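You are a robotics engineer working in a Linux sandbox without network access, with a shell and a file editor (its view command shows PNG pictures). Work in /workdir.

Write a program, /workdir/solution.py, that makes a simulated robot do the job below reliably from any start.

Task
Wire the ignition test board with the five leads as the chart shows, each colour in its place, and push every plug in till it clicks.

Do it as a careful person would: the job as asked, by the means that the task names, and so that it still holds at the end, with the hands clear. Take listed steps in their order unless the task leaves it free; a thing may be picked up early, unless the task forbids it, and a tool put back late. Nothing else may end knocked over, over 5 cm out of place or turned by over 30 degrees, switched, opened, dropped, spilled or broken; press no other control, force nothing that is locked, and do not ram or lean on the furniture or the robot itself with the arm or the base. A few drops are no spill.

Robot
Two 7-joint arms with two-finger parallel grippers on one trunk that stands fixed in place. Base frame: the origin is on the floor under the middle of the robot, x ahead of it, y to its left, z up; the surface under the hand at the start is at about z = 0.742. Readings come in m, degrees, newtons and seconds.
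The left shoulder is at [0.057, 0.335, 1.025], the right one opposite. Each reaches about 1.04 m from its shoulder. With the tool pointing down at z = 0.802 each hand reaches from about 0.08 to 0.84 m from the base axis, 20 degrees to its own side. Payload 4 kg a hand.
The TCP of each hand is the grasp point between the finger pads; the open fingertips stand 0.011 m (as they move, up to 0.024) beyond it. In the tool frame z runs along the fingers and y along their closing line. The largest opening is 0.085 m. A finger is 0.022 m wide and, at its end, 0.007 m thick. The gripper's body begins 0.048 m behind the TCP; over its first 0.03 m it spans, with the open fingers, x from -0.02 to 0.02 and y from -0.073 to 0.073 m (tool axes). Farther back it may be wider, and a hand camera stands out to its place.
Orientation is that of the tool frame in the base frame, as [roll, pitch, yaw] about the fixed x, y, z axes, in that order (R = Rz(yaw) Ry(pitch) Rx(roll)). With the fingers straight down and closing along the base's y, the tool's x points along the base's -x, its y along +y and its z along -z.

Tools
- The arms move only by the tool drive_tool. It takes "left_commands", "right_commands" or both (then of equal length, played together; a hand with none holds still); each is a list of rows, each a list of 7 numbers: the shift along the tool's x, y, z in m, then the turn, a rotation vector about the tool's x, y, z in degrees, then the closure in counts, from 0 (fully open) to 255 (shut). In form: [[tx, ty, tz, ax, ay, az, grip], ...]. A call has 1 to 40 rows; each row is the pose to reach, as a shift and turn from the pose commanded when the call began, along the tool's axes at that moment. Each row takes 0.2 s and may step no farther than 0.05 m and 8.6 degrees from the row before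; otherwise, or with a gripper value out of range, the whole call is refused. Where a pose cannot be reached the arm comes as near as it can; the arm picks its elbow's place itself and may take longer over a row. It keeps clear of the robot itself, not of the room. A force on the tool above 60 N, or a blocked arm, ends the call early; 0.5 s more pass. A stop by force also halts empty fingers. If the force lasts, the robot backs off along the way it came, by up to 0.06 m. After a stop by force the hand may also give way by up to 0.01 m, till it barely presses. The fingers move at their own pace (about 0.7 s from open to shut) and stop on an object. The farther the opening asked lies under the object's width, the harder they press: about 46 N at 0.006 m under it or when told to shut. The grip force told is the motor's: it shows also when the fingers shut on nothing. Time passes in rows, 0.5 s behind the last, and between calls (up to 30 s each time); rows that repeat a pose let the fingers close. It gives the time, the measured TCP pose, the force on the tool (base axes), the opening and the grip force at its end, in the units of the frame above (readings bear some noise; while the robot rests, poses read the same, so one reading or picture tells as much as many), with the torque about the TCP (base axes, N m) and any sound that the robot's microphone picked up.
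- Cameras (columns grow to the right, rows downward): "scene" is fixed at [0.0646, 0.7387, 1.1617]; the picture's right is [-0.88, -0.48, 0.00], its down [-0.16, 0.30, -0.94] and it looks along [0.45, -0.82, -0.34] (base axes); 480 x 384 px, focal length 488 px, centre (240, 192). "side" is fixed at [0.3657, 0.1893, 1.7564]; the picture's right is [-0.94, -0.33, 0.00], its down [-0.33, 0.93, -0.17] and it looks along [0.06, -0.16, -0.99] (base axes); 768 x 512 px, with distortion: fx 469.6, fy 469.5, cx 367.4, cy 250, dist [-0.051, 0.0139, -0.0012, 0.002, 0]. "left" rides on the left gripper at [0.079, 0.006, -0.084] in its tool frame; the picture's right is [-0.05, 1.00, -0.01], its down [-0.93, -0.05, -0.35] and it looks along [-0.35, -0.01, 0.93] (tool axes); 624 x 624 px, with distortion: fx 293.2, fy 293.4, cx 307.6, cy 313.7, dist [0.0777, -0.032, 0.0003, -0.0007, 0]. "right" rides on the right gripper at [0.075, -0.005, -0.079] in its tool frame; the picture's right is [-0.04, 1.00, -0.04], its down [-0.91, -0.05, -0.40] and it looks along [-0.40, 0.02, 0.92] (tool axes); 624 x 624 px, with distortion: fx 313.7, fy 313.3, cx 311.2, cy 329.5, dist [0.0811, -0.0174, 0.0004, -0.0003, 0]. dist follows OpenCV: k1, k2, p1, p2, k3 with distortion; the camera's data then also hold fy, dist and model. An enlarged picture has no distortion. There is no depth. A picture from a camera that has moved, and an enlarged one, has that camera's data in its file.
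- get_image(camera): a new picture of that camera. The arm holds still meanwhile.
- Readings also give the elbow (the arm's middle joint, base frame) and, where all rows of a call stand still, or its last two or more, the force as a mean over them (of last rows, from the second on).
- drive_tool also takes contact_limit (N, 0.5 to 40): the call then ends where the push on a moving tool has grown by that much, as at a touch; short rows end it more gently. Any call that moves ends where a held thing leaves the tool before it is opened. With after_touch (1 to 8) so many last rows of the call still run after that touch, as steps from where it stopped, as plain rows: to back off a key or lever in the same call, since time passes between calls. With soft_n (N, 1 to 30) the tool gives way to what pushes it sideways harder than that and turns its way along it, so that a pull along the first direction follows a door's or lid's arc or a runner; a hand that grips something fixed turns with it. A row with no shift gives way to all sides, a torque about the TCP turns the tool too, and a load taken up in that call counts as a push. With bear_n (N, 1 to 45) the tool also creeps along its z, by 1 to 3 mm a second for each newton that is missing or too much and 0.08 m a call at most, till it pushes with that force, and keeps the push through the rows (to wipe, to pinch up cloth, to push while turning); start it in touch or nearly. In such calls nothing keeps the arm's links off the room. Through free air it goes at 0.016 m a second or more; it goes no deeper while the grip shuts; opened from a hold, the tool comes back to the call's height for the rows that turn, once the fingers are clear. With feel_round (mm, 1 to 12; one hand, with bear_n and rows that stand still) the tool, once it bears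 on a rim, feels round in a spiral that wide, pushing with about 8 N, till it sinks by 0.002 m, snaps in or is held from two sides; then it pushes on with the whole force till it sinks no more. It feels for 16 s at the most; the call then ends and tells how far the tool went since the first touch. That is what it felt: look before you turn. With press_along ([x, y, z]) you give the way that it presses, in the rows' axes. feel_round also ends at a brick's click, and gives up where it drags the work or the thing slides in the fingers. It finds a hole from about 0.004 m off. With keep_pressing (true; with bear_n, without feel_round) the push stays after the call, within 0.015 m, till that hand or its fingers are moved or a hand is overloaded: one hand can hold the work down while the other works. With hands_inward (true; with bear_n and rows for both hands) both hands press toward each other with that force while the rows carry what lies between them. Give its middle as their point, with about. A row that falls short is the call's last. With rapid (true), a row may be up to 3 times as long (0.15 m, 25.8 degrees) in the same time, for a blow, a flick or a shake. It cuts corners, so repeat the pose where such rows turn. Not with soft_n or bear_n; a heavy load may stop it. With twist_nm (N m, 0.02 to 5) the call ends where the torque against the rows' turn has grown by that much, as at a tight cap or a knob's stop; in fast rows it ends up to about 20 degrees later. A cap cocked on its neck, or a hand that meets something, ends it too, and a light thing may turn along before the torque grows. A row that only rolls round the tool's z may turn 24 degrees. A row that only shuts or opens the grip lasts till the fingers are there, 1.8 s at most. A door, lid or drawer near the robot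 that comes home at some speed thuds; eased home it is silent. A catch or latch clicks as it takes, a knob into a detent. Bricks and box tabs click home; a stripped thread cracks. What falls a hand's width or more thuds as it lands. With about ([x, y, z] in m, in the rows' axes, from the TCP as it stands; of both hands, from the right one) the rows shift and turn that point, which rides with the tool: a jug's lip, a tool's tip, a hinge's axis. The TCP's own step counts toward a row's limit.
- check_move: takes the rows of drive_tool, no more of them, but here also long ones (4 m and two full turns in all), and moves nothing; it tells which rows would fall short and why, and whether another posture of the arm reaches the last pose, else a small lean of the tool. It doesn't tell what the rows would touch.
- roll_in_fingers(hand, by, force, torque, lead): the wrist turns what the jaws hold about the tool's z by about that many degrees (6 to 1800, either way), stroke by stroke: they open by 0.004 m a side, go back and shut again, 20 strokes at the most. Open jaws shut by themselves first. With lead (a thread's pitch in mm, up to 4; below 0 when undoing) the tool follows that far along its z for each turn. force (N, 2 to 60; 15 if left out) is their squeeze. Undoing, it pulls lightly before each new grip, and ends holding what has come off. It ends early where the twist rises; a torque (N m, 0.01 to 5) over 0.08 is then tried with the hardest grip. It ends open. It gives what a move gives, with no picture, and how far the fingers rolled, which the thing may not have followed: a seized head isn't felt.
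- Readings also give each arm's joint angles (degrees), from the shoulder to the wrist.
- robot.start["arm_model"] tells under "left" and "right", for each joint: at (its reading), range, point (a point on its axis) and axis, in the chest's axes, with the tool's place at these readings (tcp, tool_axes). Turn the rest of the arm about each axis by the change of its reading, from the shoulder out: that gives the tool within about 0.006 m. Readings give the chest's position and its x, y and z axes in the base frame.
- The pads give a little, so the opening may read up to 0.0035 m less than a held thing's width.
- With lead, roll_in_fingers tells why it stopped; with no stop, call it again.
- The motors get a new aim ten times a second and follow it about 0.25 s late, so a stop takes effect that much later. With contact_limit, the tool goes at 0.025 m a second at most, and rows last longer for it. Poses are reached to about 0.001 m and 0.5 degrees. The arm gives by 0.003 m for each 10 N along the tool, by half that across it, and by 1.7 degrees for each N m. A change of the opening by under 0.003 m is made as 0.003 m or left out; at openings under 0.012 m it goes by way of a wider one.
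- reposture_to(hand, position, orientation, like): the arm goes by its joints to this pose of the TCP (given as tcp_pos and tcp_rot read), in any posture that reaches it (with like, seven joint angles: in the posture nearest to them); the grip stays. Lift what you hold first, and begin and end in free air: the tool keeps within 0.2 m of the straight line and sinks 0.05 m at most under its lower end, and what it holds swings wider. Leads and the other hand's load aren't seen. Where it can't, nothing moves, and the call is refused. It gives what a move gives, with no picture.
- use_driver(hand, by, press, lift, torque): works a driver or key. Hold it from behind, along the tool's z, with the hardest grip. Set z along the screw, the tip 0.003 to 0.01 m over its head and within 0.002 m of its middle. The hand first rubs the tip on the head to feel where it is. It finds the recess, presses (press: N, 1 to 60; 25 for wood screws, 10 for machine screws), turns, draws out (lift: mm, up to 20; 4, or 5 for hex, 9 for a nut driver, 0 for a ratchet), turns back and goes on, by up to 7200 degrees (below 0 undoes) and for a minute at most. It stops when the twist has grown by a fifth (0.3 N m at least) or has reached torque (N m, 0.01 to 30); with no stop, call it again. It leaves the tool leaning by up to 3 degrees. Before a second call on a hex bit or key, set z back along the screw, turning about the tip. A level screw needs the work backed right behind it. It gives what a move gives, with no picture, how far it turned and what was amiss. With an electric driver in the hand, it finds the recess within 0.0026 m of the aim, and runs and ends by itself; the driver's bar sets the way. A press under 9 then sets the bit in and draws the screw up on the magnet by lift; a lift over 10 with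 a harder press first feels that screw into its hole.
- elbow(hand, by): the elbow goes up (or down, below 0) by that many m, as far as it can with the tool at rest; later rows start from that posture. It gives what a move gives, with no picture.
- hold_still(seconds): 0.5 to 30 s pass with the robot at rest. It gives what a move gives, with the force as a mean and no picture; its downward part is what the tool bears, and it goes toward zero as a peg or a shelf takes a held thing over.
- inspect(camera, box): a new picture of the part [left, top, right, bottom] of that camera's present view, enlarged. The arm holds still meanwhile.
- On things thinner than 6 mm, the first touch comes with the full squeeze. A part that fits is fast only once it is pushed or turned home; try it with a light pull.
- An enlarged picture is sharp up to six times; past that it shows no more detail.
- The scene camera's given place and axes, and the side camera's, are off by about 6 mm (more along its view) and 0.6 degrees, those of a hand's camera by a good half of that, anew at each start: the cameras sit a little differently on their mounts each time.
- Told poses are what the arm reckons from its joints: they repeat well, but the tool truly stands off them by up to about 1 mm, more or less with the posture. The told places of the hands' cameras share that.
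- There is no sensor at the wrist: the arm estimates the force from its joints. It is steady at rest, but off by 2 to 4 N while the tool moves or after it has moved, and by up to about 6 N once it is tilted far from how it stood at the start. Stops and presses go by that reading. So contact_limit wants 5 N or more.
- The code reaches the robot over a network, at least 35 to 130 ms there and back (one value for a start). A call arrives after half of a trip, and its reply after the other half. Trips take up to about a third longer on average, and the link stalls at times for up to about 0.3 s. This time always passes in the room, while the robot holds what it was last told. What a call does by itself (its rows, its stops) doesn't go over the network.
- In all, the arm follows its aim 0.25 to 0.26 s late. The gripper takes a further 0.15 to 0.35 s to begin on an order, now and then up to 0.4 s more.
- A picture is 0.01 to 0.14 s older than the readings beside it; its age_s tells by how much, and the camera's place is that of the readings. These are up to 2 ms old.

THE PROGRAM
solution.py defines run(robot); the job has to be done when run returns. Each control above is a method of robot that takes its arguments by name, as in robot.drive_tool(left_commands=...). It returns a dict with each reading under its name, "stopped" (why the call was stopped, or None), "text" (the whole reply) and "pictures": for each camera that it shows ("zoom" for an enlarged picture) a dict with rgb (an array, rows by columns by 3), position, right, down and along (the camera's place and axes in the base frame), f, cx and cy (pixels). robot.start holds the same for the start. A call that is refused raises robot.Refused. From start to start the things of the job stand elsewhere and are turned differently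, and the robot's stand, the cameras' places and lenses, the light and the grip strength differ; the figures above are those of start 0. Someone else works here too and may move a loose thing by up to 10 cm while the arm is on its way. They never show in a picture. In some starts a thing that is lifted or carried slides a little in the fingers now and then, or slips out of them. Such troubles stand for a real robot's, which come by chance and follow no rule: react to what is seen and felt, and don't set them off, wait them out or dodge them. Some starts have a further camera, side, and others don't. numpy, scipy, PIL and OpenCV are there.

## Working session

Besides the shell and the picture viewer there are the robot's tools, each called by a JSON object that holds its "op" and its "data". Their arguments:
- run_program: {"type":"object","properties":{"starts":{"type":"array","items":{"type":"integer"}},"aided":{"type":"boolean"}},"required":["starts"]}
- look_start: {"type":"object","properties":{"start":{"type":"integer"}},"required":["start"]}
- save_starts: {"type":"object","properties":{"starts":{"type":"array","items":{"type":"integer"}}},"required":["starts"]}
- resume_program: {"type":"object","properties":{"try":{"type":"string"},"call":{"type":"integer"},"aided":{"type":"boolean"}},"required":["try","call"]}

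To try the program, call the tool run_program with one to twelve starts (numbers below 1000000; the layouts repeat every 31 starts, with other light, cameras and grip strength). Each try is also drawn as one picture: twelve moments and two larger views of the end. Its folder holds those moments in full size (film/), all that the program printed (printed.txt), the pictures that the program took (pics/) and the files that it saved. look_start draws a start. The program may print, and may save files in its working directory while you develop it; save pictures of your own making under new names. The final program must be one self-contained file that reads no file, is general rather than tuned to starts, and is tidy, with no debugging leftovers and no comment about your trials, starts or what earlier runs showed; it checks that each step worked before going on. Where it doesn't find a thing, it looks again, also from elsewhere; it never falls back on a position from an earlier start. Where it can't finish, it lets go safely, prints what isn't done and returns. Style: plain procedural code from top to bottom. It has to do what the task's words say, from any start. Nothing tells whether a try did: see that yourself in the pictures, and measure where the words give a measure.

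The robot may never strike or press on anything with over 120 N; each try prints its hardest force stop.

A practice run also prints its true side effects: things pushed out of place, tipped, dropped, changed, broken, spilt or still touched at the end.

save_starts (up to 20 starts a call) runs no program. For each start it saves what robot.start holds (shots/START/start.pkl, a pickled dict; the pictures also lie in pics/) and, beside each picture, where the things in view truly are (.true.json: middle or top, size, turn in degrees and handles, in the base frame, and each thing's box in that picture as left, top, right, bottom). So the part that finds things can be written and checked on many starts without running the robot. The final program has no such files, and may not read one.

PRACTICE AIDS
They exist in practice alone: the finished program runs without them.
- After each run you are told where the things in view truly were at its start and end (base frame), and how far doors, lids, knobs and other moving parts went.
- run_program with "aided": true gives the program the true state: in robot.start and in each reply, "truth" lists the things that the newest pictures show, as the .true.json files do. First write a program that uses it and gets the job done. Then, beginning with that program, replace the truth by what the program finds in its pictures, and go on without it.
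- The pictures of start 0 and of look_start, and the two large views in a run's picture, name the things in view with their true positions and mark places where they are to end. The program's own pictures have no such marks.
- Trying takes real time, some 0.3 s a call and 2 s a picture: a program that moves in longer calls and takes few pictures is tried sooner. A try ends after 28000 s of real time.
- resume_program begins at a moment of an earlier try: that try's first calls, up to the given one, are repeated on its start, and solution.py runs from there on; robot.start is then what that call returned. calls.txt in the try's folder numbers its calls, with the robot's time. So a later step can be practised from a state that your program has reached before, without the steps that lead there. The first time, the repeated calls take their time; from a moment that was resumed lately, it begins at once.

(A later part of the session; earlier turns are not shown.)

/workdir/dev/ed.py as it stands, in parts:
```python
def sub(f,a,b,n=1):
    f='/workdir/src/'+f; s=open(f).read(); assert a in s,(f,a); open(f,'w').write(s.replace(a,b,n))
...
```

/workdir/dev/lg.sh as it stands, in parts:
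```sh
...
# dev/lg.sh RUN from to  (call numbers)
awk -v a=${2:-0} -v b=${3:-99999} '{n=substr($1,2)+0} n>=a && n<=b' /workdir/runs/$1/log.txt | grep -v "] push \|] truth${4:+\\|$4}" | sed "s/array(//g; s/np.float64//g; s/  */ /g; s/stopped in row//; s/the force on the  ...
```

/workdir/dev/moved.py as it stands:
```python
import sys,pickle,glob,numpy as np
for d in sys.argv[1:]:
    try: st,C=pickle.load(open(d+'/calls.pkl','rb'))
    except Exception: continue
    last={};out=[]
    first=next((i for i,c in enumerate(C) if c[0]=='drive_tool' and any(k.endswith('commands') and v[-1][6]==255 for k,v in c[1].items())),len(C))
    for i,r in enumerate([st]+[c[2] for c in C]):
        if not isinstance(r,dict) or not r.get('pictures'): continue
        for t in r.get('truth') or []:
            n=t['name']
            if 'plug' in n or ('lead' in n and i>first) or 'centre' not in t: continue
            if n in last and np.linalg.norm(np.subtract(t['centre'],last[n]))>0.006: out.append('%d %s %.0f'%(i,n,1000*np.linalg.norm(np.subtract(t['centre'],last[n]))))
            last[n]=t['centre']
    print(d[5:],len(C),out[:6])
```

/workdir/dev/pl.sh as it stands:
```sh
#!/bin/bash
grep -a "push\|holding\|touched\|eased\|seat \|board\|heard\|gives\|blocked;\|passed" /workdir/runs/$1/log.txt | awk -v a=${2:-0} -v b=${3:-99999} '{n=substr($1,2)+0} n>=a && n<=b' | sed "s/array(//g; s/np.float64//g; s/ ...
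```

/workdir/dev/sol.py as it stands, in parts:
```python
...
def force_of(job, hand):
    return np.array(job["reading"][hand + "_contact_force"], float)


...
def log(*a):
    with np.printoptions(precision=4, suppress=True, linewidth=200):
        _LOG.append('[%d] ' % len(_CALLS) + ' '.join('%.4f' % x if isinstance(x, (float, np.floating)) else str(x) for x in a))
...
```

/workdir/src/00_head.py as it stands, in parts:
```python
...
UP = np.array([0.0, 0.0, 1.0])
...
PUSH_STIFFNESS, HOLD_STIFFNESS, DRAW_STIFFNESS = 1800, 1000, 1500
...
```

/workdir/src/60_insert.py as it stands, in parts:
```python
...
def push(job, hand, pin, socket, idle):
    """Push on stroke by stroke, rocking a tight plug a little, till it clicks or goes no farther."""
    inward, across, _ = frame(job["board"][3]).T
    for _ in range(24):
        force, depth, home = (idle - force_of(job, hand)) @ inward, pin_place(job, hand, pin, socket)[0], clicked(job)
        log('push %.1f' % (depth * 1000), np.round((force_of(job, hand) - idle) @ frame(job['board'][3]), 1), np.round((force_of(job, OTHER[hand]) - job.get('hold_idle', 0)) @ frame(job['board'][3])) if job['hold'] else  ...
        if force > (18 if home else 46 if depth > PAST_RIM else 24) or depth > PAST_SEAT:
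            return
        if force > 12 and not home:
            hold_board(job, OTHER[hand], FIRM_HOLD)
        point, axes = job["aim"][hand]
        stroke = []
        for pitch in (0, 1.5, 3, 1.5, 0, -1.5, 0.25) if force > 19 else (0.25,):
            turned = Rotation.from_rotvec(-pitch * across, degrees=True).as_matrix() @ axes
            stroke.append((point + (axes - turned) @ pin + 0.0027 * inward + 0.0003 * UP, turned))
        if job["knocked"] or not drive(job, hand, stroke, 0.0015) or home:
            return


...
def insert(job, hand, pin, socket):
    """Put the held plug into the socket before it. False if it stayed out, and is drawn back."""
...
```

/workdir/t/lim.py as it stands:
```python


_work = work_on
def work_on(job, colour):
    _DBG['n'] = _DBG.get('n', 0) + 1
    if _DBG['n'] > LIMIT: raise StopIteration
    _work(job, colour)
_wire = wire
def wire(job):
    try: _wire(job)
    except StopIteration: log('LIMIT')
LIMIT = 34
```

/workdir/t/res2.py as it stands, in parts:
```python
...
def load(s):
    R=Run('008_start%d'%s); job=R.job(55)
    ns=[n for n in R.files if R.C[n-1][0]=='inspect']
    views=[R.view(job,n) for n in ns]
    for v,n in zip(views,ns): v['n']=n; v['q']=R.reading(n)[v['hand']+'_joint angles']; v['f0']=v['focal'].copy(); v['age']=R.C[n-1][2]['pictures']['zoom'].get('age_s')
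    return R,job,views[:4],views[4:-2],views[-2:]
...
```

{"op": "resume_program", "data": {"try": "055_start21", "call": 57, "aided": true}}

```text
start 21: the program ran to its end; ended at 356 s after 183 calls; force stops 0; side effects: none; picture: runs/058_start21/film.png
truly, at the start (base frame, m): red lead middle [0.362, 0.011, 0.735]; red plug middle [0.469, -0.046, 0.737], turned -137.0 degrees; red plug middle [0.435, -0.062, 0.737], turned -110.0 degrees; orange lead middle [0.334, -0.254, 0.734]; orange plug middle [0.443, -0.273, 0.737], turned -114.0 degrees; orange plug middle [0.439, -0.234, 0.737], turned -83.0 degrees; green lead middle [0.276, 0.192, 0.733]; green plug middle [0.384, 0.198, 0.737], turned -85.0 degrees; green plug middle [0.392, 0.17, 0.737], turned -87.0 degrees; blue lead middle [0.358, -0.17, 0.733]; blue plug middle [0.45, -0.185, 0.737], turned -121.0 degrees; blue plug middle [0.474, -0.226, 0.737], turned -117.0 degrees; yellow lead middle [0.397, 0.05, 0.733]; yellow plug middle [0.478, 0.13, 0.737], turned -69.0 degrees; yellow plug middle [0.529, 0.028, 0.737], turned -91.0 degrees; ignition test board middle [0.605, -0.108, 0.806], turned -95.0 degrees
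truly, at the end (base frame, m): red lead middle [0.363, 0.013, 0.733]; red plug middle [0.468, -0.046, 0.737], turned -133.0 degrees; red plug middle [0.436, -0.062, 0.737], turned -116.0 degrees; orange lead middle [0.334, -0.254, 0.734]; orange plug middle [0.443, -0.273, 0.737], turned -114.0 degrees; orange plug middle [0.439, -0.234, 0.737], turned -83.0 degrees; green lead middle [0.278, 0.177, 0.733]; green plug middle [0.387, 0.198, 0.737], turned -88.0 degrees; green plug middle [0.392, 0.122, 0.737], turned -101.0 degrees; blue lead middle [0.358, -0.17, 0.733]; blue plug middle [0.45, -0.185, 0.737], turned -121.0 degrees; blue plug middle [0.474, -0.226, 0.737], turned -117.0 degrees; yellow lead middle [0.471, 0.077, 0.743]; yellow plug middle [0.59, 0.119, 0.759], turned -103.0 degrees; yellow plug middle [0.565, -0.011, 0.759], turned -102.0 degrees; ignition test board middle [0.611, -0.113, 0.806], turned -103.0 degrees
{0: 2, 2: 2} {2} [  0.54967018  -0.12298717   0.73184349 -13.07425197   0.93974418]
```

```bash
cd /workdir && dev/pl.sh 058_start21; grep -a "was blocked" runs/058_start21/log.txt
```

```text
[37] push 3.4 [-1.8 0.9 0.1] 
[38] push 3.4 [-5.5 2.2 1.8] 
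[39] push 3.4 [-11. 2.8 4.2] 
[40] push 5.8 [-11.1 2.2 1.8] 
[41] push 6.4 [-13.6 3.5 3.2] 
[42] push 8.1 [-15.5 3.5 3. ] 
[43] push 10.5 [-15.8 2.9 3.3] 
[44] push 13.3 [-16.4 3.9 3.5] 
[45] push 15.6 [-16. 3.8 2.4] 
[46] push 18.2 [-18.7 6. 4.6] 
[46] gives way 0 18.7 0
[50] touched True [-0.397 -1.6 -0.213]
[51] holding 25 0.000 [ 4.9 -3.5 19.9 ]
[51] push 8.4 [-1.7 1.6 0.6] [ 5. -4. 20.]
[52] push 8.4 [-6. 1.5 1.7] [ 6. -3. 25.]
[53] push 8.4 [-11.1 3.2 3.8] [ 6. -3. 24.]
[54] push 8.4 [-16.7 4. 5.5] [ 6. -3. 24.]
[55] holding 45 0.008 [20.1 -1.6 35.3 ]
[56] push 8.4 [-20.9 4.1 7.1] [22. -2. 39.]
[57] push 8.8 [-24.8 4.9 9.6] [21. -3. 39.]
[58] push 9.0 [-28.4 5.2 9.8] [22. -2. 38.]
[59] push 10.4 [-29.8 4.8 9.9] [22. -2. 38.]
[60] push 12.3 [-31.5 4.8 9.4] [23. -2. 38.]
[61] push 14.8 [-31.1 5.2 10.4] [24. -2. 38.]
[62] push 16.6 [-33.6 5.3 11.4] [25. -2. 37.]
[63] push 18.9 [-32.4 6.3 10.7] [26. -2. 37.]
[64] eased 0.020 [-3.3 2.5 1.7 ]
[86] board [ 0.543 -0.122 0.731 -10.9 0.939] err 0.308 22
[123] push 3.9 [-1.1 -1.1 -0.1] 
[124] push 4.0 [-6. 0.5 1.1] 
[125] push 4.0 [-10.9 1. 2.6] 
[126] push 6.2 [-10.7 0.8 2. ] 
[127] push 7.6 [-16.1 2. 3.6] 
[128] push 8.0 [-18.8 3. 4.4] 
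[129] push 10.3 [-17.8 2.9 3.7] 
[130] push 13.4 [-18.6 2.2 3.5] 
[131] push 15.8 [-20. 2.8 4.2] 
[132] push 19.2 [-16.5 3.6 1.4] 
[132] gives way 2 16.4 0
[136] touched True [ 1.1 0.216 -0.132]
[137] holding 25 0.000 [ 3.3 -3.2 21.2 ]
[137] push 7.5 [-0.1 -0.9 -2. ] [ 3. -3. 21.]
[138] push 7.5 [-6. 1.3 0. ] [ 4. -4. 26.]
[139] push 7.5 [-9.9 1.3 0.6] [ 4. -4. 26.]
[140] push 7.5 [-15.3 3.1 2.7] [ 4. -4. 26.]
[141] holding 45 0.011 [22.9 -1.7 33.1 ]
[142] push 7.6 [-19.5 3.2 4.1] [23. -0. 37.]
[143] push 7.8 [-23.6 5.1 4.9] [23. -0. 38.]
[144] push 8.1 [-28.1 6.3 7.3] [22. -0. 38.]
[145] push 9.1 [-30.7 7.2 8.5] [23. 0. 38.]
[146] heard snap
[146] push 11.9 [-29.9 5.8 6.9] [22. -0. 38.]
[147] eased 0.012 [-5.3 1.1 -1.2 ]
[167] board [ 0.549 -0.122 0.731 -13.1 0.939] err 0.184 20
[183] board [ 0.549 -0.123 0.731 -13.0 0.939] err 0.331 20
```

```bash
cd /workdir && cat > dev/snapf.py <<'E'
import sys,re,numpy as np
for f in sys.argv[1:]:
    out=[];cur=[];sock=None;snap=False;lean=0;hand=''
    for l in open(f+'/log.txt',errors='ignore'):
        if ' TAKE ' in l: sock=l.split()[-2];hand=l.split()[-1][0]
        if '] slid' in l: lean=float(l.split()[-1])
        if 'heard' in l and 'snap' in l: snap=True
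        m=re.search(r'push (\S+) \[([^\]]*)\]',l)
        if m and not snap: cur.append([float(m[1])]+[float(v) for v in m[2].split()])
        if '] eased' in l:
            if cur:
                c=np.array(cur);k=c[:,1].argmin()
                out.append('%s%s/%d:%.0f(%.0f,%.0f)%s'%(hand,sock,lean,-c[k,1],c[k,2],c[k,3],'' if snap else 'X'))
            cur=[];snap=False;sock='p';hand=''
    print(f[5:],' '.join(out))
E
python3 dev/snapf.py runs/049* runs/054* runs/055* runs/048*; cat t/wig8.py | head -40
```

```text
049_start102 r7/8:23(1,7) r6/8:29(-1,9) r5/8:26(-5,8) r9/10:24(2,7) r10/8:22(-0,5) r8/10:21(-1,7) r3/8:20(-3,5) l1/9:24(8,5) l0/9:33(10,9) r2/9:30(-8,9)
049_start106 l0/2:22(1,7) l2/8:22(3,6) l2/22:24(7,8) r8/7:13(-1,4) r10/7:20(-3,4) l1/14:18(3,2) l3/22:21(7,5) r7/4:22(-2,8) r6/16:21(-4,9) r9/7:21(-3,6) r5/15:22(-4,5)
049_start126 l2/8:28(8,9) l0/8:20(3,4) r7/5:29(-5,8) r6/6:22(-2,6) r3/4:18(-4,5) l1/7:28(7,10) r8/8:18(-1,5) r10/7:26(-1,9) r5/7:21(-2,3) r9/8:24(-1,9)
049_start133 r7/8:5(-0,1) r6/7:11(-1,-0) r5/9:10(-0,1) r9/8:6(0,-1) r3/7:7(-1,-2) l1/6:11(2,1) l0/9:16(2,3) l2/9:8(2,0) r10/9:6(-0,3) r8/7:7(-0,0)
049_start135 l2/8:24(4,5) l0/7:24(0,5) l1/9:22(0,5) l3/9:21(3,6) r8/13:24(-4,7) r10/8:22(-1,9) r7/4:25(-5,5) r6/6:22(-4,4) r5/6:21(-4,2) r9/10:24(-3,7)
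049_start93 l2/7:16(2,5) l0/3:26(-1,7) r8/3:21(-3,5) r10/9:17(-5,6) l3/8:31(6,5) l1/8:22(3,9) l5/4:26(6,11) r9/6:20(-4,5) r7/4:30(-7,4) r6/4:20(-6,5)
054_start49 r7/8:11(-1,1) r6/7:16(-2,5) r5/2:9(-0,-2) r9/7:18(-0,5) r8/8:10(1,3) r10/8:9(1,4) l3/6:6(-1,-2) l1/10:18(4,7) l2/9:19(5,6)
054_start52 l0/7:24(2,9) l2/7:5(3,3) l5/7:13(4,4) r9/6:19(-2,5) r7/7:23(-3,6) r6/6:8(0,-1) r10/8:10(-0,3) r3/7:6(-2,-0) l1/7:20(3,5)
055_start18 r7/8:19(-0,5) r6/7:34(-2,11) r8/8:26(-2,4) r10/8:20(2,3) l3/6:14(6,5) l1/8:28(9,10) l0/8:16(3,6) l2/9:31(9,8) l5/12:33(14,6) r9/15:15(-1,2)
055_start21 l0/9:33(4,12)X p/9:27(3,6)X p/9:29(5,8)X p/9:27(2,6) l2/8:30(6,10) l5/8:21(5,6) r9/11:30(-2,9) r8/8:28(-1,5) r10/8:30(-2,6) r3/8:29(-8,5) l1/7:24(4,3)X p/7:30(3,7)X p/7:25(4,4)X p/7:23(1,7) r7/9:25(-4,0) r6/7:32(-4,2)
048_start101 l2/10:34(4,6) l0/10:25(1,8) r8/9:33(-4,8) r10/9:26(-0,8) l5/8:25(6,7) r9/8:29(-3,8) l3/9:27(7,10) l1/7:27(-0,6) r7/10:31(-5,9) r6/9:30(-6,9)
048_start102 r7/8:22(-1,8) r6/8:25(-1,5) r10/9:22(-2,6) r8/9:21(1,7) r5/8:24(-4,4) r9/8:23(0,5) r3/7:21(-2,6) l1/9:27(8,8)X p/9:15(1,3)X l0/9:28(7,6) l2/8:28(9,7)X p/8:27(9,4)X p/8:-0(0,0)X p/8:-1(2,1)X
048_start104 l2/8:10(4,3) l0/10:14(-0,2) l3/6:10(4,3) r8/7:10(-2,3) r10/9:10(0,3) r5/6:11(-4,3) r9/4:11(-1,3) r7/6:12(-4,5) r6/8:12(-3,3)
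048_start105 l2/6:23(3,4) l0/16:20(4,4) l3/9:31(9,8) l1/9:13(2,1) r7/6:11(-2,4) r6/8:26(-4,7) r8/7:8(-1,3) r10/8:13(-0,2) l5/8:12(5,2) r9/6:26(-4,8)
048_start106 l2/6:21(3,5) l0/6:25(2,7) r8/7:24(-9,6) r10/2:18(-4,4) l3/7:20(1,6) l1/8:22(2,5) l5/4:22(6,5) r9/5:20(-2,4) r7/3:16(-6,2) r6/6:21(-6,8)
048_start108 l0/9:10(2,3) l2/13:21(8,1) l5/8:4(2,2) r9/10:13(-0,2) r3/8:9(-3,4) l1/8:5(3,-0) r7/8:7(-3,4) r6/9:12(-3,3) r8/9:5(-0,1)
048_start93 l2/7:15(3,2) l0/5:24(0,9) r8/7:21(-5,5) r10/7:20(-3,6) l3/4:23(2,4) l1/8:17(2,5) l5/5:30(6,8) r9/7:20(-3,4) r7/8:17(-5,5) r6/8:33(-8,7)
048_start95 l2/10:27(8,5) l0/8:20(3,6) r7/9:27(-4,2) r6/10:28(-4,6) r3/9:30(-7,7) l1/4:22(2,6) r8/16:24(-1,6) r10/9:22(-1,6) r5/5:19(-4,6) r9/10:24(-0,9)
048_start97 l0/6:10(1,1) l2/6:6(-0,0) l5/2:8(2,2) r9/9:6(-1,-1) r7/7:12(-3,-2) r6/8:5(1,1) r8/3:4(-2,-1) r10/8:3(0,-4) l1/4:10(0,-1) l3/8:5(-0,0)
048_start99 l0/8:18(3,3) l2/6:13(5,6) r5/8:14(-4,6) r9/8:14(-0,4) r8/8:11(2,-2) r10/10:11(1,4) r7/14:15(-1,2) r6/5:15(-0,3) l3/11:14(6,5) l1/8:15(5,4)

def run(robot):
    job = resumed(robot)
    hand = [h for h in SIDES if holds_body(job, h)][0]
    board = job["board"]; inward = heading(board[3]); F = frame(board[3])
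    tcp, axes0 = pose_of(job, hand)
    socket = np.linalg.norm(socket_points(board) - tcp, axis=1).argmin()
    held = {"pin": (socket_points(board)[socket] - 0.003 * inward - tcp) @ axes0}
    idle = force_of(job, hand)
    def say(what):
        tcp, axes = pose_of(job, hand)
        print(what, np.round((tcp + axes @ held['pin'] - socket_points(board)[socket]) @ F * 1000, 1), np.round(Rotation.from_matrix(axes @ axes0.T).as_rotvec(degrees=True) @ F, 1), np.round((force_of(job, hand) - idle) @ F, 1), job['reading'].get('heard', ''))
    job['heard'] = ''
    point, axes = job["aim"][hand]
    drive(job, hand, [(point + 0.011 * inward, axes)], 0.0015, contact_limit=10)
    say('entered')
    if pin_depth(job, hand, held, socket) < 0.003:
        bear(job, hand, bear_n=9, feel_round=4, press_along=(inward @ axes).tolist())
        say('felt')
    point, axes = job["aim"][hand]
    drive(job, hand, [(point + 0.008 * inward, axes)], 0.0015); say('in')
    point = job["aim"][hand][0] - ((job["aim"][hand][0] - pose_of(job, hand)[0]) @ inward) * inward
    drive(job, hand, [(point, axes)], 0.004)
    let_go(job, hand)
    look_at(job, hand, socket_points(board)[socket] - 0.02 * inward, 0.04)
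    axes = tool_axes(board[3], 2)
    tip = socket_points(board)[socket] - (0.008 + 2 * BODY_HALF * board[4] + PAD_HALF + 0.002) * inward - 0.007 * UP
    grip = {"tip": tip, "axes": axes, "opening": 0.022}
    move(job, hand, [(tip - 0.07 * axes[:, 2], axes)])
    print('width', close_on(job, hand, grip))
    look_at(job, hand, socket_points(board)[socket] - 0.02 * inward, 0.03)
    point, axes = job["aim"][hand]; idle = force_of(job, hand)
    for x in range(3, 40, 3):
        drive(job, hand, [(point + x * inward / 1000, axes)], 0.0015); say('%d %.4f' % (x, job['reading'][hand + '_width']))
        if clicked(job) or (force_of(job, hand) - idle) @ inward < -45: break
    look_at(job, hand, socket_points(board)[socket] - 0.02 * inward, 0.03)
    point = job["aim"][hand][0] - ((job["aim"][hand][0] - pose_of(job, hand)[0]) @ inward) * inward
    drive(job, hand, [(point, axes)], 0.004)
    let_go(job, hand)
```

```bash
cd /workdir && cp -r src dev/src_v11 && python3 - <<'E'
import sys; sys.path.insert(0,'dev')
from ed import *
sub('60_insert.py','''        stroke = []
''','''        aside = np.clip((force_of(job, hand) - idle + force * inward) / PUSH_STIFFNESS / 2, -0.002, 0.002)
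        stroke = []
''')
sub('60_insert.py','''0.0027 * inward + 0.0003 * UP, turned''','''0.0027 * inward + 0.0003 * UP + aside * (force > 8), turned''')
E
./test.sh t/lim.py
```

```text
(no output)
```

{"op": "run_program", "data": {"starts": [21,102,126,101], "aided": true}}

```text
start 21: the program ran to its end; ended at 2106 s after 1374 calls; force stops 0; side effects: none; picture: runs/059_start21/film.png
truly, at the start (base frame, m): red lead middle [0.362, 0.011, 0.735]; red plug middle [0.469, -0.046, 0.737], turned -137.0 degrees; red plug middle [0.435, -0.062, 0.737], turned -110.0 degrees; orange lead middle [0.334, -0.254, 0.734]; orange plug middle [0.443, -0.273, 0.737], turned -114.0 degrees; orange plug middle [0.439, -0.234, 0.737], turned -83.0 degrees; green lead middle [0.276, 0.192, 0.733]; green plug middle [0.384, 0.198, 0.737], turned -85.0 degrees; green plug middle [0.392, 0.17, 0.737], turned -87.0 degrees; blue lead middle [0.358, -0.17, 0.733]; blue plug middle [0.45, -0.185, 0.737], turned -121.0 degrees; blue plug middle [0.474, -0.226, 0.737], turned -117.0 degrees; yellow lead middle [0.397, 0.05, 0.733]; yellow plug middle [0.478, 0.13, 0.737], turned -69.0 degrees; yellow plug middle [0.529, 0.028, 0.737], turned -91.0 degrees; ignition test board middle [0.605, -0.108, 0.806], turned -95.0 degrees
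truly, at the end (base frame, m): red lead middle [0.367, -0.235, 0.743]; red plug middle [0.488, -0.237, 0.759], turned -116.0 degrees; red plug middle [0.45, -0.317, 0.759], turned -116.0 degrees; orange lead middle [0.416, -0.149, 0.741]; orange plug middle [0.504, -0.202, 0.759], turned -116.0 degrees; orange plug middle [0.526, -0.156, 0.759], turned -116.0 degrees; green lead middle [0.417, -0.166, 0.755]; green plug middle [0.466, -0.283, 0.759], turned -119.0 degrees; green plug middle [0.543, -0.122, 0.759], turned -115.0 degrees; blue lead middle [0.517, 0.048, 0.762]; blue plug middle [0.619, 0.039, 0.759], turned 174.0 degrees; blue plug middle [0.576, -0.054, 0.759], turned 64.0 degrees; yellow lead middle [0.521, 0.085, 0.744]; yellow plug middle [0.648, 0.099, 0.759], turned -115.0 degrees; yellow plug middle [0.592, -0.02, 0.759], turned -116.0 degrees; dowel sleeve middle [0.415, 0.423, 0.749], turned -47.0 degrees
10 of 10 plugs are home.

start 102: the program ran to its end; ended at 2065 s after 1218 calls; force stops 0; side effects: none; picture: runs/059_start102/film.png
truly, at the start (base frame, m): red lead middle [0.353, -0.156, 0.738]; red plug middle [0.457, -0.132, 0.741], turned -68.0 degrees; red plug middle [0.458, -0.113, 0.741], turned -68.0 degrees; orange lead middle [0.302, -0.359, 0.737]; orange plug middle [0.424, -0.325, 0.741], turned -84.0 degrees; orange plug middle [0.402, -0.413, 0.741], turned -103.0 degrees; green lead middle [0.417, 0.053, 0.739]; green plug middle [0.517, 0.082, 0.741], turned -98.0 degrees; green plug middle [0.537, 0.028, 0.741], turned -81.0 degrees; blue lead middle [0.377, -0.221, 0.737]; blue plug middle [0.492, -0.209, 0.741], turned -97.0 degrees; blue plug middle [0.485, -0.261, 0.741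], turned -97.0 degrees; yellow lead middle [0.407, 0.014, 0.737]; yellow plug middle [0.502, -0.05, 0.741], turned -127.0 degrees; yellow plug middle [0.491, -0.059, 0.741], turned -122.0 degrees; ignition test board middle [0.635, -0.23, 0.809], turned -94.0 degrees
truly, at the end (base frame, m): red lead middle [0.52, -0.427, 0.747]; red plug middle [0.62, -0.379, 0.763], turned 93.0 degrees; red plug middle [0.623, -0.466, 0.763], turned 93.0 degrees; orange lead middle [0.511, -0.322, 0.749]; orange plug middle [0.618, -0.341, 0.763], turned -87.0 degrees; orange plug middle [0.616, -0.291, 0.763], turned -87.0 degrees; green lead middle [0.524, -0.356, 0.754]; green plug middle [0.623, -0.429, 0.763], turned 92.0 degrees; green plug middle [0.613, -0.254, 0.763], turned -87.0 degrees; blue lead middle [0.508, -0.141, 0.746]; blue plug middle [0.61, -0.18, 0.763], turned -87.0 degrees; blue plug middle [0.603, -0.079, 0.763], turned -87.0 degrees; yellow lead middle [0.497, -0.08, 0.746]; yellow plug middle [0.601, -0.014, 0.763], turned -87.0 degrees; yellow plug middle [0.608, -0.143, 0.763], turned -87.0 degrees; dowel sleeve middle [0.434, 0.396, 0.753], turned -85.0 degrees
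10 of 10 plugs are home.

start 126: the program ran to its end; ended at 1455 s after 853 calls; force stops 0; side effects: none; picture: runs/059_start126/film.png
truly, at the start (base frame, m): red lead middle [0.428, -0.086, 0.746]; red plug middle [0.524, -0.126, 0.748], turned -133.0 degrees; red plug middle [0.513, -0.175, 0.748], turned -138.0 degrees; orange lead middle [0.323, -0.304, 0.744]; orange plug middle [0.455, -0.298, 0.748], turned -102.0 degrees; orange plug middle [0.41, -0.34, 0.748], turned -88.0 degrees; green lead middle [0.466, 0.043, 0.744]; green plug middle [0.549, 0.147, 0.748], turned -40.0 degrees; green plug middle [0.567, 0.054, 0.748], turned -37.0 degrees; blue lead middle [0.416, -0.176, 0.744]; blue plug middle [0.485, -0.276, 0.748], turned -161.0 degrees; blue plug middle [0.451, -0.27, 0.748], turned -132.0 degrees; yellow lead middle [0.399, -0.018, 0.745]; yellow plug middle [0.529, -0.029, 0.748], turned -104.0 degrees; yellow plug middle [0.478, -0.029, 0.748], turned -81.0 degrees; ignition test board middle [0.613, -0.134, 0.816], turned -97.0 degrees
truly, at the end (base frame, m): red lead middle [0.57, -0.345, 0.753]; red plug middle [0.672, -0.362, 0.77], turned -81.0 degrees; red plug middle [0.659, -0.275, 0.77], turned -81.0 degrees; orange lead middle [0.547, -0.237, 0.755]; orange plug middle [0.654, -0.238, 0.77], turned -82.0 degrees; orange plug middle [0.646, -0.188, 0.77], turned -81.0 degrees; green lead middle [0.564, -0.248, 0.755]; green plug middle [0.667, -0.326, 0.77], turned -82.0 degrees; green plug middle [0.64, -0.151, 0.77], turned -81.0 degrees; blue lead middle [0.512, -0.046, 0.756]; blue plug middle [0.613, 0.023, 0.77], turned -81.0 degrees; blue plug middle [0.629, -0.078, 0.77],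 turned -81.0 degrees; yellow lead middle [0.524, 0.044, 0.765]; yellow plug middle [0.623, -0.041, 0.77], turned -82.0 degrees; yellow plug middle [0.602, 0.087, 0.77], turned -12.0 degrees; dowel sleeve middle [0.44, 0.412, 0.76], turned -131.0 degrees
10 of 10 plugs are home.

start 101: the program ran to its end; ended at 1476 s after 827 calls; force stops 0; side effects: none; picture: runs/059_start101/film.png
truly, at the start (base frame, m): red lead middle [0.337, -0.037, 0.752]; red plug middle [0.456, -0.072, 0.755], turned -132.0 degrees; red plug middle [0.403, -0.065, 0.755], turned -45.0 degrees; orange lead middle [0.353, -0.276, 0.752]; orange plug middle [0.456, -0.319, 0.755], turned -126.0 degrees; orange plug middle [0.452, -0.336, 0.755], turned -110.0 degrees; green lead middle [0.422, 0.215, 0.752]; green plug middle [0.528, 0.215, 0.755], turned -136.0 degrees; green plug middle [0.519, 0.13, 0.755], turned -126.0 degrees; blue lead middle [0.337, -0.139, 0.752]; blue plug middle [0.428, -0.118, 0.755], turned -97.0 degrees; blue plug middle [0.467, -0.153, 0.755], turned -102.0 degrees; yellow lead middle [0.385, 0.102, 0.752]; yellow plug middle [0.474, 0.061, 0.755], turned -156.0 degrees; yellow plug middle [0.465, 0.001, 0.755], turned -126.0 degrees; plug cap middle [0.551, 0.382, 0.781], turned -133.0 degrees
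truly, at the end (base frame, m): red lead middle [0.438, -0.225, 0.759]; red plug middle [0.55, -0.197, 0.778], turned -96.0 degrees; red plug middle [0.541, -0.289, 0.778], turned -95.0 degrees; orange lead middle [0.515, -0.062, 0.773]; orange plug middle [0.553, -0.159, 0.778], turned 84.0 degrees; orange plug middle [0.559, -0.106, 0.778], turned -37.0 degrees; green lead middle [0.457, -0.147, 0.775]; green plug middle [0.545, -0.25, 0.778], turned 90.0 degrees; green plug middle [0.562, -0.067, 0.778], turned -95.0 degrees; blue lead middle [0.465, 0.066, 0.761]; blue plug middle [0.579, 0.116, 0.778], turned -95.0 degrees; blue plug middle [0.569, 0.01, 0.778], turned -96.0 degrees; yellow lead middle [0.47, 0.124, 0.763]; yellow plug middle [0.586, 0.184, 0.778], turned -95.0 degrees; yellow plug middle [0.573, 0.049, 0.778], turned -96.0 degrees; long head nut middle [0.489, 0.406, 0.772], turned -133.0 degrees
10 of 10 plugs are home.
```

```bash
cd /workdir && python3 dev/snapf.py runs/059*; python3 dev/moved.py runs/059*; grep -ac "was blocked" runs/059*/log.txt
```

```text
059_start101 l2/8:26(0,2) l0/9:30(1,4) r8/10:29(-0,2) r10/9:26(0,2) l5/8:31(4,2) r9/8:28(0,-1) l3/8:28(2,3) l1/9:27(-0,2) r7/9:28(-2,3) r6/9:29(-1,0)
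059_start102 r10/8:22(-2,1)X p/8:24(-1,-0)X p/8:22(-1,1) r8/9:23(1,0) r5/8:25(-2,3) r9/7:20(1,2) r7/8:22(0,3) r6/8:22(-1,-1) r3/7:20(-1,2) l1/8:30(1,3)X p/8:26(3,0) l0/9:31(2,0) r2/8:23(-0,-0)
059_start126 l2/9:25(2,2) l0/7:21(1,3) r8/8:28(-2,4) r10/8:14(1,3) r5/8:27(-2,3) r9/8:21(0,3) r3/8:30(-2,3) l1/8:20(1,2) r7/8:21(-1,4) r6/9:33(-1,4)
059_start21 l0/9:26(1,0)X p/9:27(-0,2)X p/9:28(1,0) l2/9:29(5,4) r7/7:30(-1,1) r6/7:28(-1,1) l5/8:33(4,1) r9/8:19(1,1) r8/8:28(-1,1) r10/8:26(-0,2) l3/7:27(2,0) l1/8:22(0,0)X p/8:26(2,1)X p/8:21(1,3)X p/8:24(1,1)X
059_start101 827 ['278 ignition test board 7']
059_start102 1218 ['13 dowel sleeve 50', '20 dowel sleeve 99', '147 ignition test board 6', '336 ignition test board 7', '435 ignition test board 11', '1100 dowel sleeve 99']
059_start126 853 ['135 ignition test board 7', '272 ignition test board 79']
059_start21 1374 ['333 ignition test board 9', '442 ignition test board 6', '552 ignition test board 10']
runs/059_start101/log.txt:0
runs/059_start102/log.txt:9
runs/059_start126/log.txt:6
runs/059_start21/log.txt:1
```

```bash
cd /workdir && cp dev/src_v11/*.py src/ && for r in 059_start102 059_start126 059_start21; do echo $r; grep -a "was blocked\|holding 45\|gives" runs/$r/log.txt | sed "s/stopped in row//; s/the arm was blocked.*/BLOCKED/; s/  */ /g; s/\([1-9][0-9]*\.[0-9]\)[0-9]*/\1/g" | cut -c1-60 | tr '\n' ';'; echo; done; dev/pl.sh 059_start126 225 275; dev/pl.sh 059_start21 1150 1400 | tail -60
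```

```text
059_start102
[183] stop 2 (left hand): BLOCKED;[184] holding 45 0.0099 [12.0 -0.7978 12.3 ];[233] stop 2 (left hand): BLOCKED;[234] holding 45 0.0091 [ 9.6 -0.2163 11.1 ];[312] gives way 8 9.6 0;[321] stop 2 (left hand): BLOCKED;[322] holding 45 0.0055 [10.9 -4.2 12.9 ];[409] gives way 5 10.9 0;[418] stop 2 (left hand): BLOCKED;[419] holding 45 0.0109 [14.4 -1.9 15.1 ];[569] stop 2 (left hand): BLOCKED;[570] holding 45 0.0083 [ 9.9 -0.703 7.9 ];[626] stop 2 (left hand): BLOCKED;[627] holding 45 0.0093 [14.8 0.65 11.9 ];[686] stop 2 (left hand): BLOCKED;[687] holding 45 0.0121 [10.5 0.2197 12.6 ];[774] stop 2 (left hand): BLOCKED;[775] holding 45 0.0109 [13.3 -0.9095 14.8 ];[835] holding 45 0.0073 [23.7 4.8 29.9 ];[846] stop 8 (left hand): BLOCKED;[902] holding 45 0.0052 [23.6 3.1 32. ];[1066] holding 45 0.0057 [21.0 0.9654 32.8 ];[1186] holding 45 0.0118 [21.2 1.2 26.4 ];
059_start126
[112] gives way 2 20.7 0;[122] holding 45 0.0122 [23.6 -0.4383 30. ];[252] gives way 0 12.0 0;[261] holding 45 0.0119 [22.8 -0.8557 31.2 ];[365] gives way 8 17.3 0;[374] stop 2 (left hand): BLOCKED;[375] holding 45 0.0063 [13.7 -1.8 13.8 ];[460] stop 2 (left hand): BLOCKED;[461] holding 45 0.0080 [ 9.1 -0.6018 12.5 ];[517] stop 2 (left hand): BLOCKED;[518] holding 45 0.0099 [12.7 1.3 13.9 ];[580] stop 2 (left hand): BLOCKED;[581] holding 45 0.0114 [11.4 -1.8 12.6 ];[643] holding 45 0.0083 [19.1 0.6811 33.7 ];[703] holding 45 0.0057 [23.5 2.6 34.1 ];[756] stop 2 (left hand): BLOCKED;[757] holding 45 0.0099 [14.3 -1.1 17.2 ];[819] stop 2 (left hand): BLOCKED;[820] holding 45 0.0111 [12.1 -0.5558 14.9 ];
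059_start21
[104] gives way 0 15.1 0;[113] holding 45 0.0089 [23.0 0.8806 34.7 ];[169] holding 45 0.0099 [21.1 -2.0 35.1 ];[223] holding 45 0.0073 [17.9 -3.9 36.2 ];[311] gives way 2 15.4 0;[320] holding 45 0.0119 [21.9 -2.4 31.9 ];[419] gives way 7 14.8 0;[428] holding 45 0.0047 [19.2 -2.6 27.7 ];[528] gives way 6 16.0 0;[537] holding 45 0.0019 [15.9 -2.4 28.7 ];[625] holding 45 0.0135 [24.4 -3.2 30.2 ];[755] holding 45 0.0049 [17.4 -4.1 27.6 ];[813] holding 45 0.0044 [17.3 -2.6 29. ];[872] stop 2 (left hand): BLOCKED;[873] holding 45 0.0069 [12.3 -1.2 14.2 ];[989] holding 45 0.0135 [21.3 -1.3 32.8 ];[1051] holding 45 0.0124 [20.1 -4.9 29.4 ];[1136] holding 45 0.0059 [16.4 -2.0 34.5 ];[1214] holding 45 0.0097 [18.7 -2.0 35.6 ];[1311] holding 45 0.0105 [18.2 -4.0 36.6 ];
[244] push 4.4 [-6.4 -0.4 -0.7] 
[245] push 6.5 [-6.6 -0.6 -1.5] 
[246] push 7.6 [-10.7 0.1 1.4] 
[247] push 8.2 [-14.3 0.7 0.3] 
[248] push 8.6 [-16.7 0. 1.6] 
[249] push 11.9 [-16.2 0.4 -0.5] 
[250] push 15.4 [-16. 1.1 -0.2] 
[251] push 17.2 [-16.7 2.2 1.2] 
[252] push 20.7 [-12.1 0.2 -1.5] 
[252] gives way 0 12.0 0
[256] touched True [-0.388 -0.447 -0.005]
[257] holding 25 0.000 [ 3.0 -3.5 20.6 ]
[257] push 7.5 [ 2.4 -1.2 -0.8] [ 3. -4. 21.]
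[258] push 7.5 [-2.2 -1.2 0.2] [ 3. -4. 24.]
[259] push 7.5 [-9.3 -0.1 2. ] [ 4. -4. 24.]
[260] push 7.5 [-12.7 0.4 2. ] [ 4. -4. 24.]
[261] holding 45 0.011 [22.8 -0.855 31.2 ]
[262] push 7.5 [-16.8 0.9 1.7] [23. -2. 36.]
[263] push 7.5 [-21.1 1.1 3.1] [24. -2. 36.]
[264] heard snap
[264] push 10.4 [-22.7 1. 1.1] [24. -2. 36.]
[265] eased 0.010 [-4.3 -2.8 -5.2 ]
[1248] seat 1 [13.1 0.384 0.095] [-20.7 0.075 16.1] 0.814
[1253] seat 7 [-4.4 1.6 0.019] [-17.4 -0.325 12.0] 0.337
[1254] seat 6 [-9.8 2.1 0.147 ] [-23.5 0.696 5.8] 0.952
[1255] seat 5 [-4.8 1.7 0.015] [-22.9 0.436 8.7] 0.894
[1256] seat 9 [-10.1 2.4 0.009] [-10.3 -0.541 -12.9] 0.253
[1257] seat 8 [-8.9 1.7 0.004] [-22.1 -0.331 1.2] 0.375
[1258] seat 10 [0. 0. 0.] [-16.6 0. 0. ] 0.000
[1263] seat 0 [ 8.0 -0.009 0.111] [-23.5 0.724 6.2] 0.952
[1264] seat 2 [2.3 0.694 0.126] [-23.1 1.2 -1.1] 0.963
[1265] seat 3 [0.447 0.829 0.034] [-23.2 0.908 -5.5] 0.963
[1266] seat 1 [ 3.8 -0.182 -0.007] [-21.3 0.632 3.5] 0.963
[1271] seat 7 [-8.7 0.825 0.133] [-23.4 1.0 4.1] 0.963
[1272] seat 6 [-6.5 0.827 0.136] [-23.5 0.866 5.0] 0.963
[1273] seat 5 [-3.8 0.776 -0.013] [-23.1 0.634 7.1] 0.905
[1274] seat 9 [-13.3 0.995 -0.011] [-22.9 0.118 -3.0] 0.951
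[1275] seat 8 [-10.8 0.948 0.044] [-23.0 1.2 -0.747] 0.963
[1276] seat 10 [-13.6 0.760 0.012] [-22.4 0.348 49.8 ] 0.476
[1281] seat 0 [0.068 0.206 0.137] [-23.8 1.0 5.0] 0.964
[1282] seat 2 [0.782 0.538 0.137] [-23.1 1.2 -1.5] 0.963
[1283] seat 3 [0.815 0.600 0.044] [-23.1 0.916 -5.3] 0.963
[1284] seat 1 [-0.901 -0.272 0.006] [-21.2 0.910 3.1] 0.963
[1289] seat 7 [-0.290 0.501 0.087] [-23.0 0.761 9.0] 0.962
[1290] seat 6 [-0.520 0.351 0.093] [-23.6 1.1 4.4] 0.963
[1291] seat 5 [ 0.302 0.363 -0.043] [-23.3 0.864 5.7] 0.903
[1292] seat 9 [-0.487 0.348 0.036] [-22.7 1.1 -3.0] 0.963
[1293] seat 8 [-0.319 0.336 0.116] [-23.0 1.3 -1.7] 0.962
[1294] seat 10 [-0.899 0.383 0.105] [-22.4 1.3 -7.0] 0.939
[1306] touched True [ 0.351 0.131 -0.485]
[1307] holding 25 0.000 [ 3.4 -4.5 22.5 ]
[1307] push 13.3 [ 1.1 0.2 -0.2] [ 3. -5. 22.]
[1308] push 13.2 [-4.9 0.6 0.9] [ 4. -5. 26.]
[1309] push 13.2 [-9.1 1.2 2.5] [ 5. -5. 25.]
[1310] push 13.3 [-15. 1.6 3.5] [ 5. -4. 25.]
[1311] holding 45 0.010 [18.2 -4.0 36.6 ]
[1312] push 13.5 [-19.7 1.8 3.7] [19. -5. 40.]
[1313] push 15.1 [-21.5 1.2 3. ] [19. -4. 41.]
[1314] push 16.8 [-22.5 1.6 1.8] [20. -4. 41.]
[1315] push 19.1 [-23.7 1.1 0.6] [21. -4. 41.]
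[1316] eased 0.019 [-3.6 -1.4 -6.5 ]
[1336] board [ 0.554 -0.126 0.731 -23.1 0.939] err 0.175 3
[1341] seat 0 [6.8 0.144 0.118 ] [-26.1 0.899 5.4] 0.940
[1342] seat 2 [2.3 0.404 0.137] [-25.6 1.2 -1.1] 0.963
[1343] seat 3 [1.0 0.512 0.054] [-25.7 1.1 -5.2] 0.963
[1344] seat 1 [ 4.0 -0.400 0.036] [-23.6 0.877 3.1] 0.963
[1349] seat 7 [-6.8 0.264 0.269] [-25.9 0.608 6.3] 0.963
[1350] seat 6 [-4.5 0.314 0.128] [-26.0 0.970 4.9] 0.963
[1351] seat 5 [-2.2 0.342 -0.022] [-25.7 0.760 6.6] 0.904
[1352] seat 9 [-9.9 0.607 0.015] [-25.2 1.1 -2.8] 0.963
[1353] seat 8 [-7.6 0.504 0.026] [-25.5 1.2 -0.961] 0.963
[1354] seat 10 [-11.7 0.688 0.107] [-25.0 1.3 -6.5 ] 0.940
[1359] seat 0 [-0.655 -0.499 0.131] [-26.1 1.1 4.9] 0.952
[1360] seat 2 [ 0.581 -0.340 0.125 ] [-25.6 1.3 -1.2] 0.963
[1361] seat 3 [ 0.693 -0.308 0.077] [-25.6 0.972 -5.2] 0.963
[1362] seat 1 [-0.531 -1.1 0.033] [-23.5 1.0 2.8] 0.963
[1367] seat 7 [-0.396 -0.007 0.081] [-25.4 0.770 8.8] 0.962
[1368] seat 6 [-0.680 -0.281 0.099] [-26.1 1.0 4.4] 0.963
[1369] seat 5 [ 0.078 -0.217 -0.049] [-25.7 0.926 5.7] 0.903
[1370] seat 9 [-0.300 -0.201 0.025] [-25.3 0.959 -3.1] 0.963
[1371] seat 8 [-0.220 -0.223 0.085] [-25.6 1.2 -1.9] 0.950
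[1372] seat 10 [-0.602 -0.126 0.120] [-24.9 1.4 -7.1] 0.939
```

```bash
cd /workdir && python3 - <<'E'
import pickle,numpy as np,glob
from scipy.spatial.transform import Rotation as R
np.set_printoptions(precision=1,suppress=True,linewidth=200)
def jac(m,q):
    P=np.array(m['point'],float);A=np.array(m['axis'],float);t=np.array(m['tcp'],float)
    for k in range(7):
        r=R.from_rotvec(A[k]*np.radians(q[k]-m['at'][k])).as_matrix()
        t=P[k]+r@(t-P[k]); P[k+1:]=P[k]+(P[k+1:]-P[k])@r.T; A[k+1:]=A[k+1:]@r.T
    return np.cross(A,t-P)
rows=[]
for f in sorted(glob.glob('runs/049*/calls.pkl')+glob.glob('runs/05[5-9]*/calls.pkl')):
    s,C=pickle.load(open(f,'rb'))
    for i,c in enumerate(C):
        n,kw,r=c[:3]
        if n=='drive_tool' and kw.get('keep_pressing') and kw['bear_n']==45:
            h='left' if 'left_commands' in kw else 'right'
            if np.linalg.norm(C[i-1][2][h+'_contact_force'])<15: continue
            b='blocked' in (r['stopped'] or '')
            later=C[i+3][2] if b else C[i+1][2]
            F=np.array(later[h+'_contact_force'])
            J=jac(s['arm_model'][h],r[h+'_joint angles'])
            rows.append((h[0],b,f[5:8],np.abs(J@F),np.abs(J@r[h+'_contact_force']),np.linalg.norm(F)))
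for b in (True,False):
    T=np.array([r[3] for r in rows if r[1]==b and r[5]>30]); print(b,len(T),'min',T.min(0),'med',np.median(T,0),'max',T.max(0))
print('ok at call end max',np.array([r[4] for r in rows if not r[1]]).max(0))
for r in rows:
    if r[1]: print(r[0],r[2],r[3],round(r[5]))
E
```

```text
True 14 min [ 4.  21.5  0.8  8.2  0.4  0.2  0. ] med [ 9.5 22.8  8.5 15.3  2.5  6.5  0. ] max [12.6 24.  11.4 18.9  3.8  8.2  0. ]
False 63 min [ 0.9 13.1  1.7  4.6  0.   1.5  0. ] med [ 7.  21.  16.7 12.7  2.9  9.2  0. ] max [13.5 30.2 23.3 19.2  9.3 12.3  0. ]
ok at call end max [12.  27.4 21.8 17.8  8.9 11.1  0. ]
l 049 [ 7.  23.1  0.8 13.9  1.8  6.7  0. ] 36
r 049 [ 8.3 22.9 10.1 11.1  0.4  6.1  0. ] 34
r 049 [ 4.2 22.5  9.3 16.6  3.3  0.2  0. ] 33
l 049 [ 4.4 21.3  2.8 12.8  3.5  2.9  0. ] 25
l 049 [ 4.2 21.8 11.5  7.8  0.4  8.3  0. ] 29
l 049 [ 2.  21.7  6.1 14.   2.6  0.5  0. ] 27
l 049 [ 2.7 19.8  6.  10.8  1.6  5.6  0. ] 23
l 049 [ 1.  20.3 13.6  5.9  1.6  8.1  0. ] 29
l 049 [ 5.4 19.9  9.9 11.7  1.   5.8  0. ] 30
l 049 [ 4.  23.5 10.9  8.2  0.5  6.2  0. ] 33
r 057 [0.5 0.4 0.2 0.1 0.  0.1 0. ] 2
l 059 [13.4 22.2  1.4 16.   2.3  3.3  0. ] 29
l 059 [12.4 20.5  1.3 14.6  2.4  2.6  0. ] 27
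l 059 [10.  22.   7.5 11.5  1.7  6.8  0. ] 30
l 059 [11.9 24.   8.  18.9  3.   1.9  0. ] 39
l 059 [13.  19.2  0.3 14.6  2.   2.4  0. ] 26
l 059 [12.6 21.6  6.3 14.7  2.4  6.7  0. ] 32
l 059 [12.2 23.6  6.5 15.1  3.8  8.2  0. ] 34
l 059 [11.  22.7  8.9 16.4  3.   6.4  0. ] 39
l 059 [ 9.  21.8  9.6 12.5  2.   8.   0. ] 32
l 059 [ 7.6 21.   3.8 14.1  2.   2.8  0. ] 26
l 059 [ 9.4 23.   2.2 17.6  2.7  4.7  0. ] 35
l 059 [ 8.6 22.5  3.2 17.   1.6  2.5  0. ] 30
l 059 [ 9.9 21.5  9.2 15.9  2.   7.9  0. ] 34
l 059 [ 7.9 23.2  2.9 15.4  3.6  8.1  0. ] 34
l 059 [ 9.6 21.7 11.4 17.6  2.7  5.9  0. ] 36
```

```bash
cd /workdir && python3 - <<'E'
import pickle,numpy as np
s,C=pickle.load(open('runs/059_start126/calls.pkl','rb'))
for i in list(range(232,240))+list(range(262,275)):
    n,kw,r=C[i-1][:3]
    if 'left_tcp_pos' not in r: continue
    tr=[(t.get('middle'),t.get('turn')) for t in r.get('truth',[]) if 'board' in str(t.get('name',t))[:40]] if r.get('pictures') else ''
    print(i,n[:5],[k[0] for k in kw if 'commands' in k],r['time'],'L',r['left_tcp_pos'],r['left_contact_force'],r['left_width'],'R',r['right_tcp_pos'],r['right_contact_force'],r.get('heard',''),(r.get('stopped') or '')[:20],tr)
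E
sed -n '/^def let_go/,/^def /p' src/50_grip.py
```

```text
233 drive ['l'] 387.7 L [0.5322, 0.1185, 0.9005] [1.4, -1.6, -0.5] 0.0112 R [0.4395, -0.4203, 1.0214] [0.2, 0.6, 1.3]   
235 drive ['l'] 389.8 L [0.5335, 0.0987, 0.8003] [1.6, -1.3, 0.6] 0.0112 R [0.4394, -0.4203, 1.0214] [-0.2, 0.0, 1.4]   
237 drive ['l'] 390.9 L [0.556, 0.0943, 0.79] [1.3, -0.3, -1.1] 0.0112 R [0.4394, -0.4203, 1.0214] [-0.1, 0.0, 1.4]   
238 drive ['l'] 391.7 L [0.5583, 0.0975, 0.7891] [1.3, -0.3, -0.7] 0.0112 R [0.4394, -0.4203, 1.0214] [-0.2, 0.0, 1.4]   
262 drive ['l'] 421.1 L [0.5899, 0.0932, 0.7876] [-15.0, 4.7, 2.1] 0.0112 R [0.6232, -0.011, 0.8299] [20.7, -5.5, 37.7]   
263 drive ['l'] 422.1 L [0.59, 0.0932, 0.7877] [-19.2, 5.6, 3.5] 0.0112 R [0.6232, -0.011, 0.8299] [20.8, -5.4, 37.3]   
264 drive ['l'] 424.2 L [0.5928, 0.0928, 0.7878] [-20.9, 5.7, 1.5] 0.0112 R [0.6232, -0.011, 0.8299] [20.8, -5.5, 37.2] snap  
265 drive ['l', 'r'] 425.4 L [0.5927, 0.093, 0.7875] [-3.3, -1.0, -4.8] 0.0112 R [0.6295, -0.0114, 0.879] [-2.1, 1.4, -0.7]   
266 drive ['l'] 427.6 L [0.5925, 0.0928, 0.788] [1.2, -1.4, 0.4] 0.0221 R [0.6294, -0.0114, 0.8789] [-2.0, 1.4, 0.0]   
267 drive ['l'] 429.0 L [0.5834, 0.0945, 0.8497] [2.3, 0.0, 0.8] 0.0221 R [0.6294, -0.0114, 0.8788] [-1.9, 1.4, 0.0]   
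269 drive ['r'] 432.8 L [0.5834, 0.0942, 0.8497] [0.2, -0.7, 0.1] 0.0221 R [0.4402, -0.4203, 1.0201] [0.5, 1.8, 1.6]   
271 drive ['l'] 435.5 L [0.4655, -0.0561, 0.8996] [-0.1, 0.9, 1.2] 0.0851 R [0.44, -0.4204, 1.0201] [1.5, 1.6, 1.6]   
273 drive ['l'] 437.0 L [0.5549, -0.0093, 0.8989] [0.8, -0.7, -0.7] 0.0851 R [0.4402, -0.4204, 1.0201] [1.0, 0.5, 0.6]   
274 drive ['l'] 437.8 L [0.5556, -0.0097, 0.9028] [0.2, -2.1, -0.4] 0.0851 R [0.4401, -0.4204, 1.02] [1.0, 0.5, 0.6]   
def let_go(job, hand, opening=0.022, then=0.055):
    """Open the fingers a little and draw them back along their length, opening on so that nothing stays wedged."""
    set_opening(job, hand, max(opening, job["reading"][hand + "_width"] + 0.004))
    point, axes = job["aim"][hand]
    if then > opening:
        drive(job, hand, [(point - 0.01 * axes[:, 2], axes)], 0.005)
        set_opening(job, hand, then)
    drive(job, hand, [within_reach(job, hand, (point - 0.06 * axes[:, 2], axes))], 0.015)


def body_width(job, roll):
```

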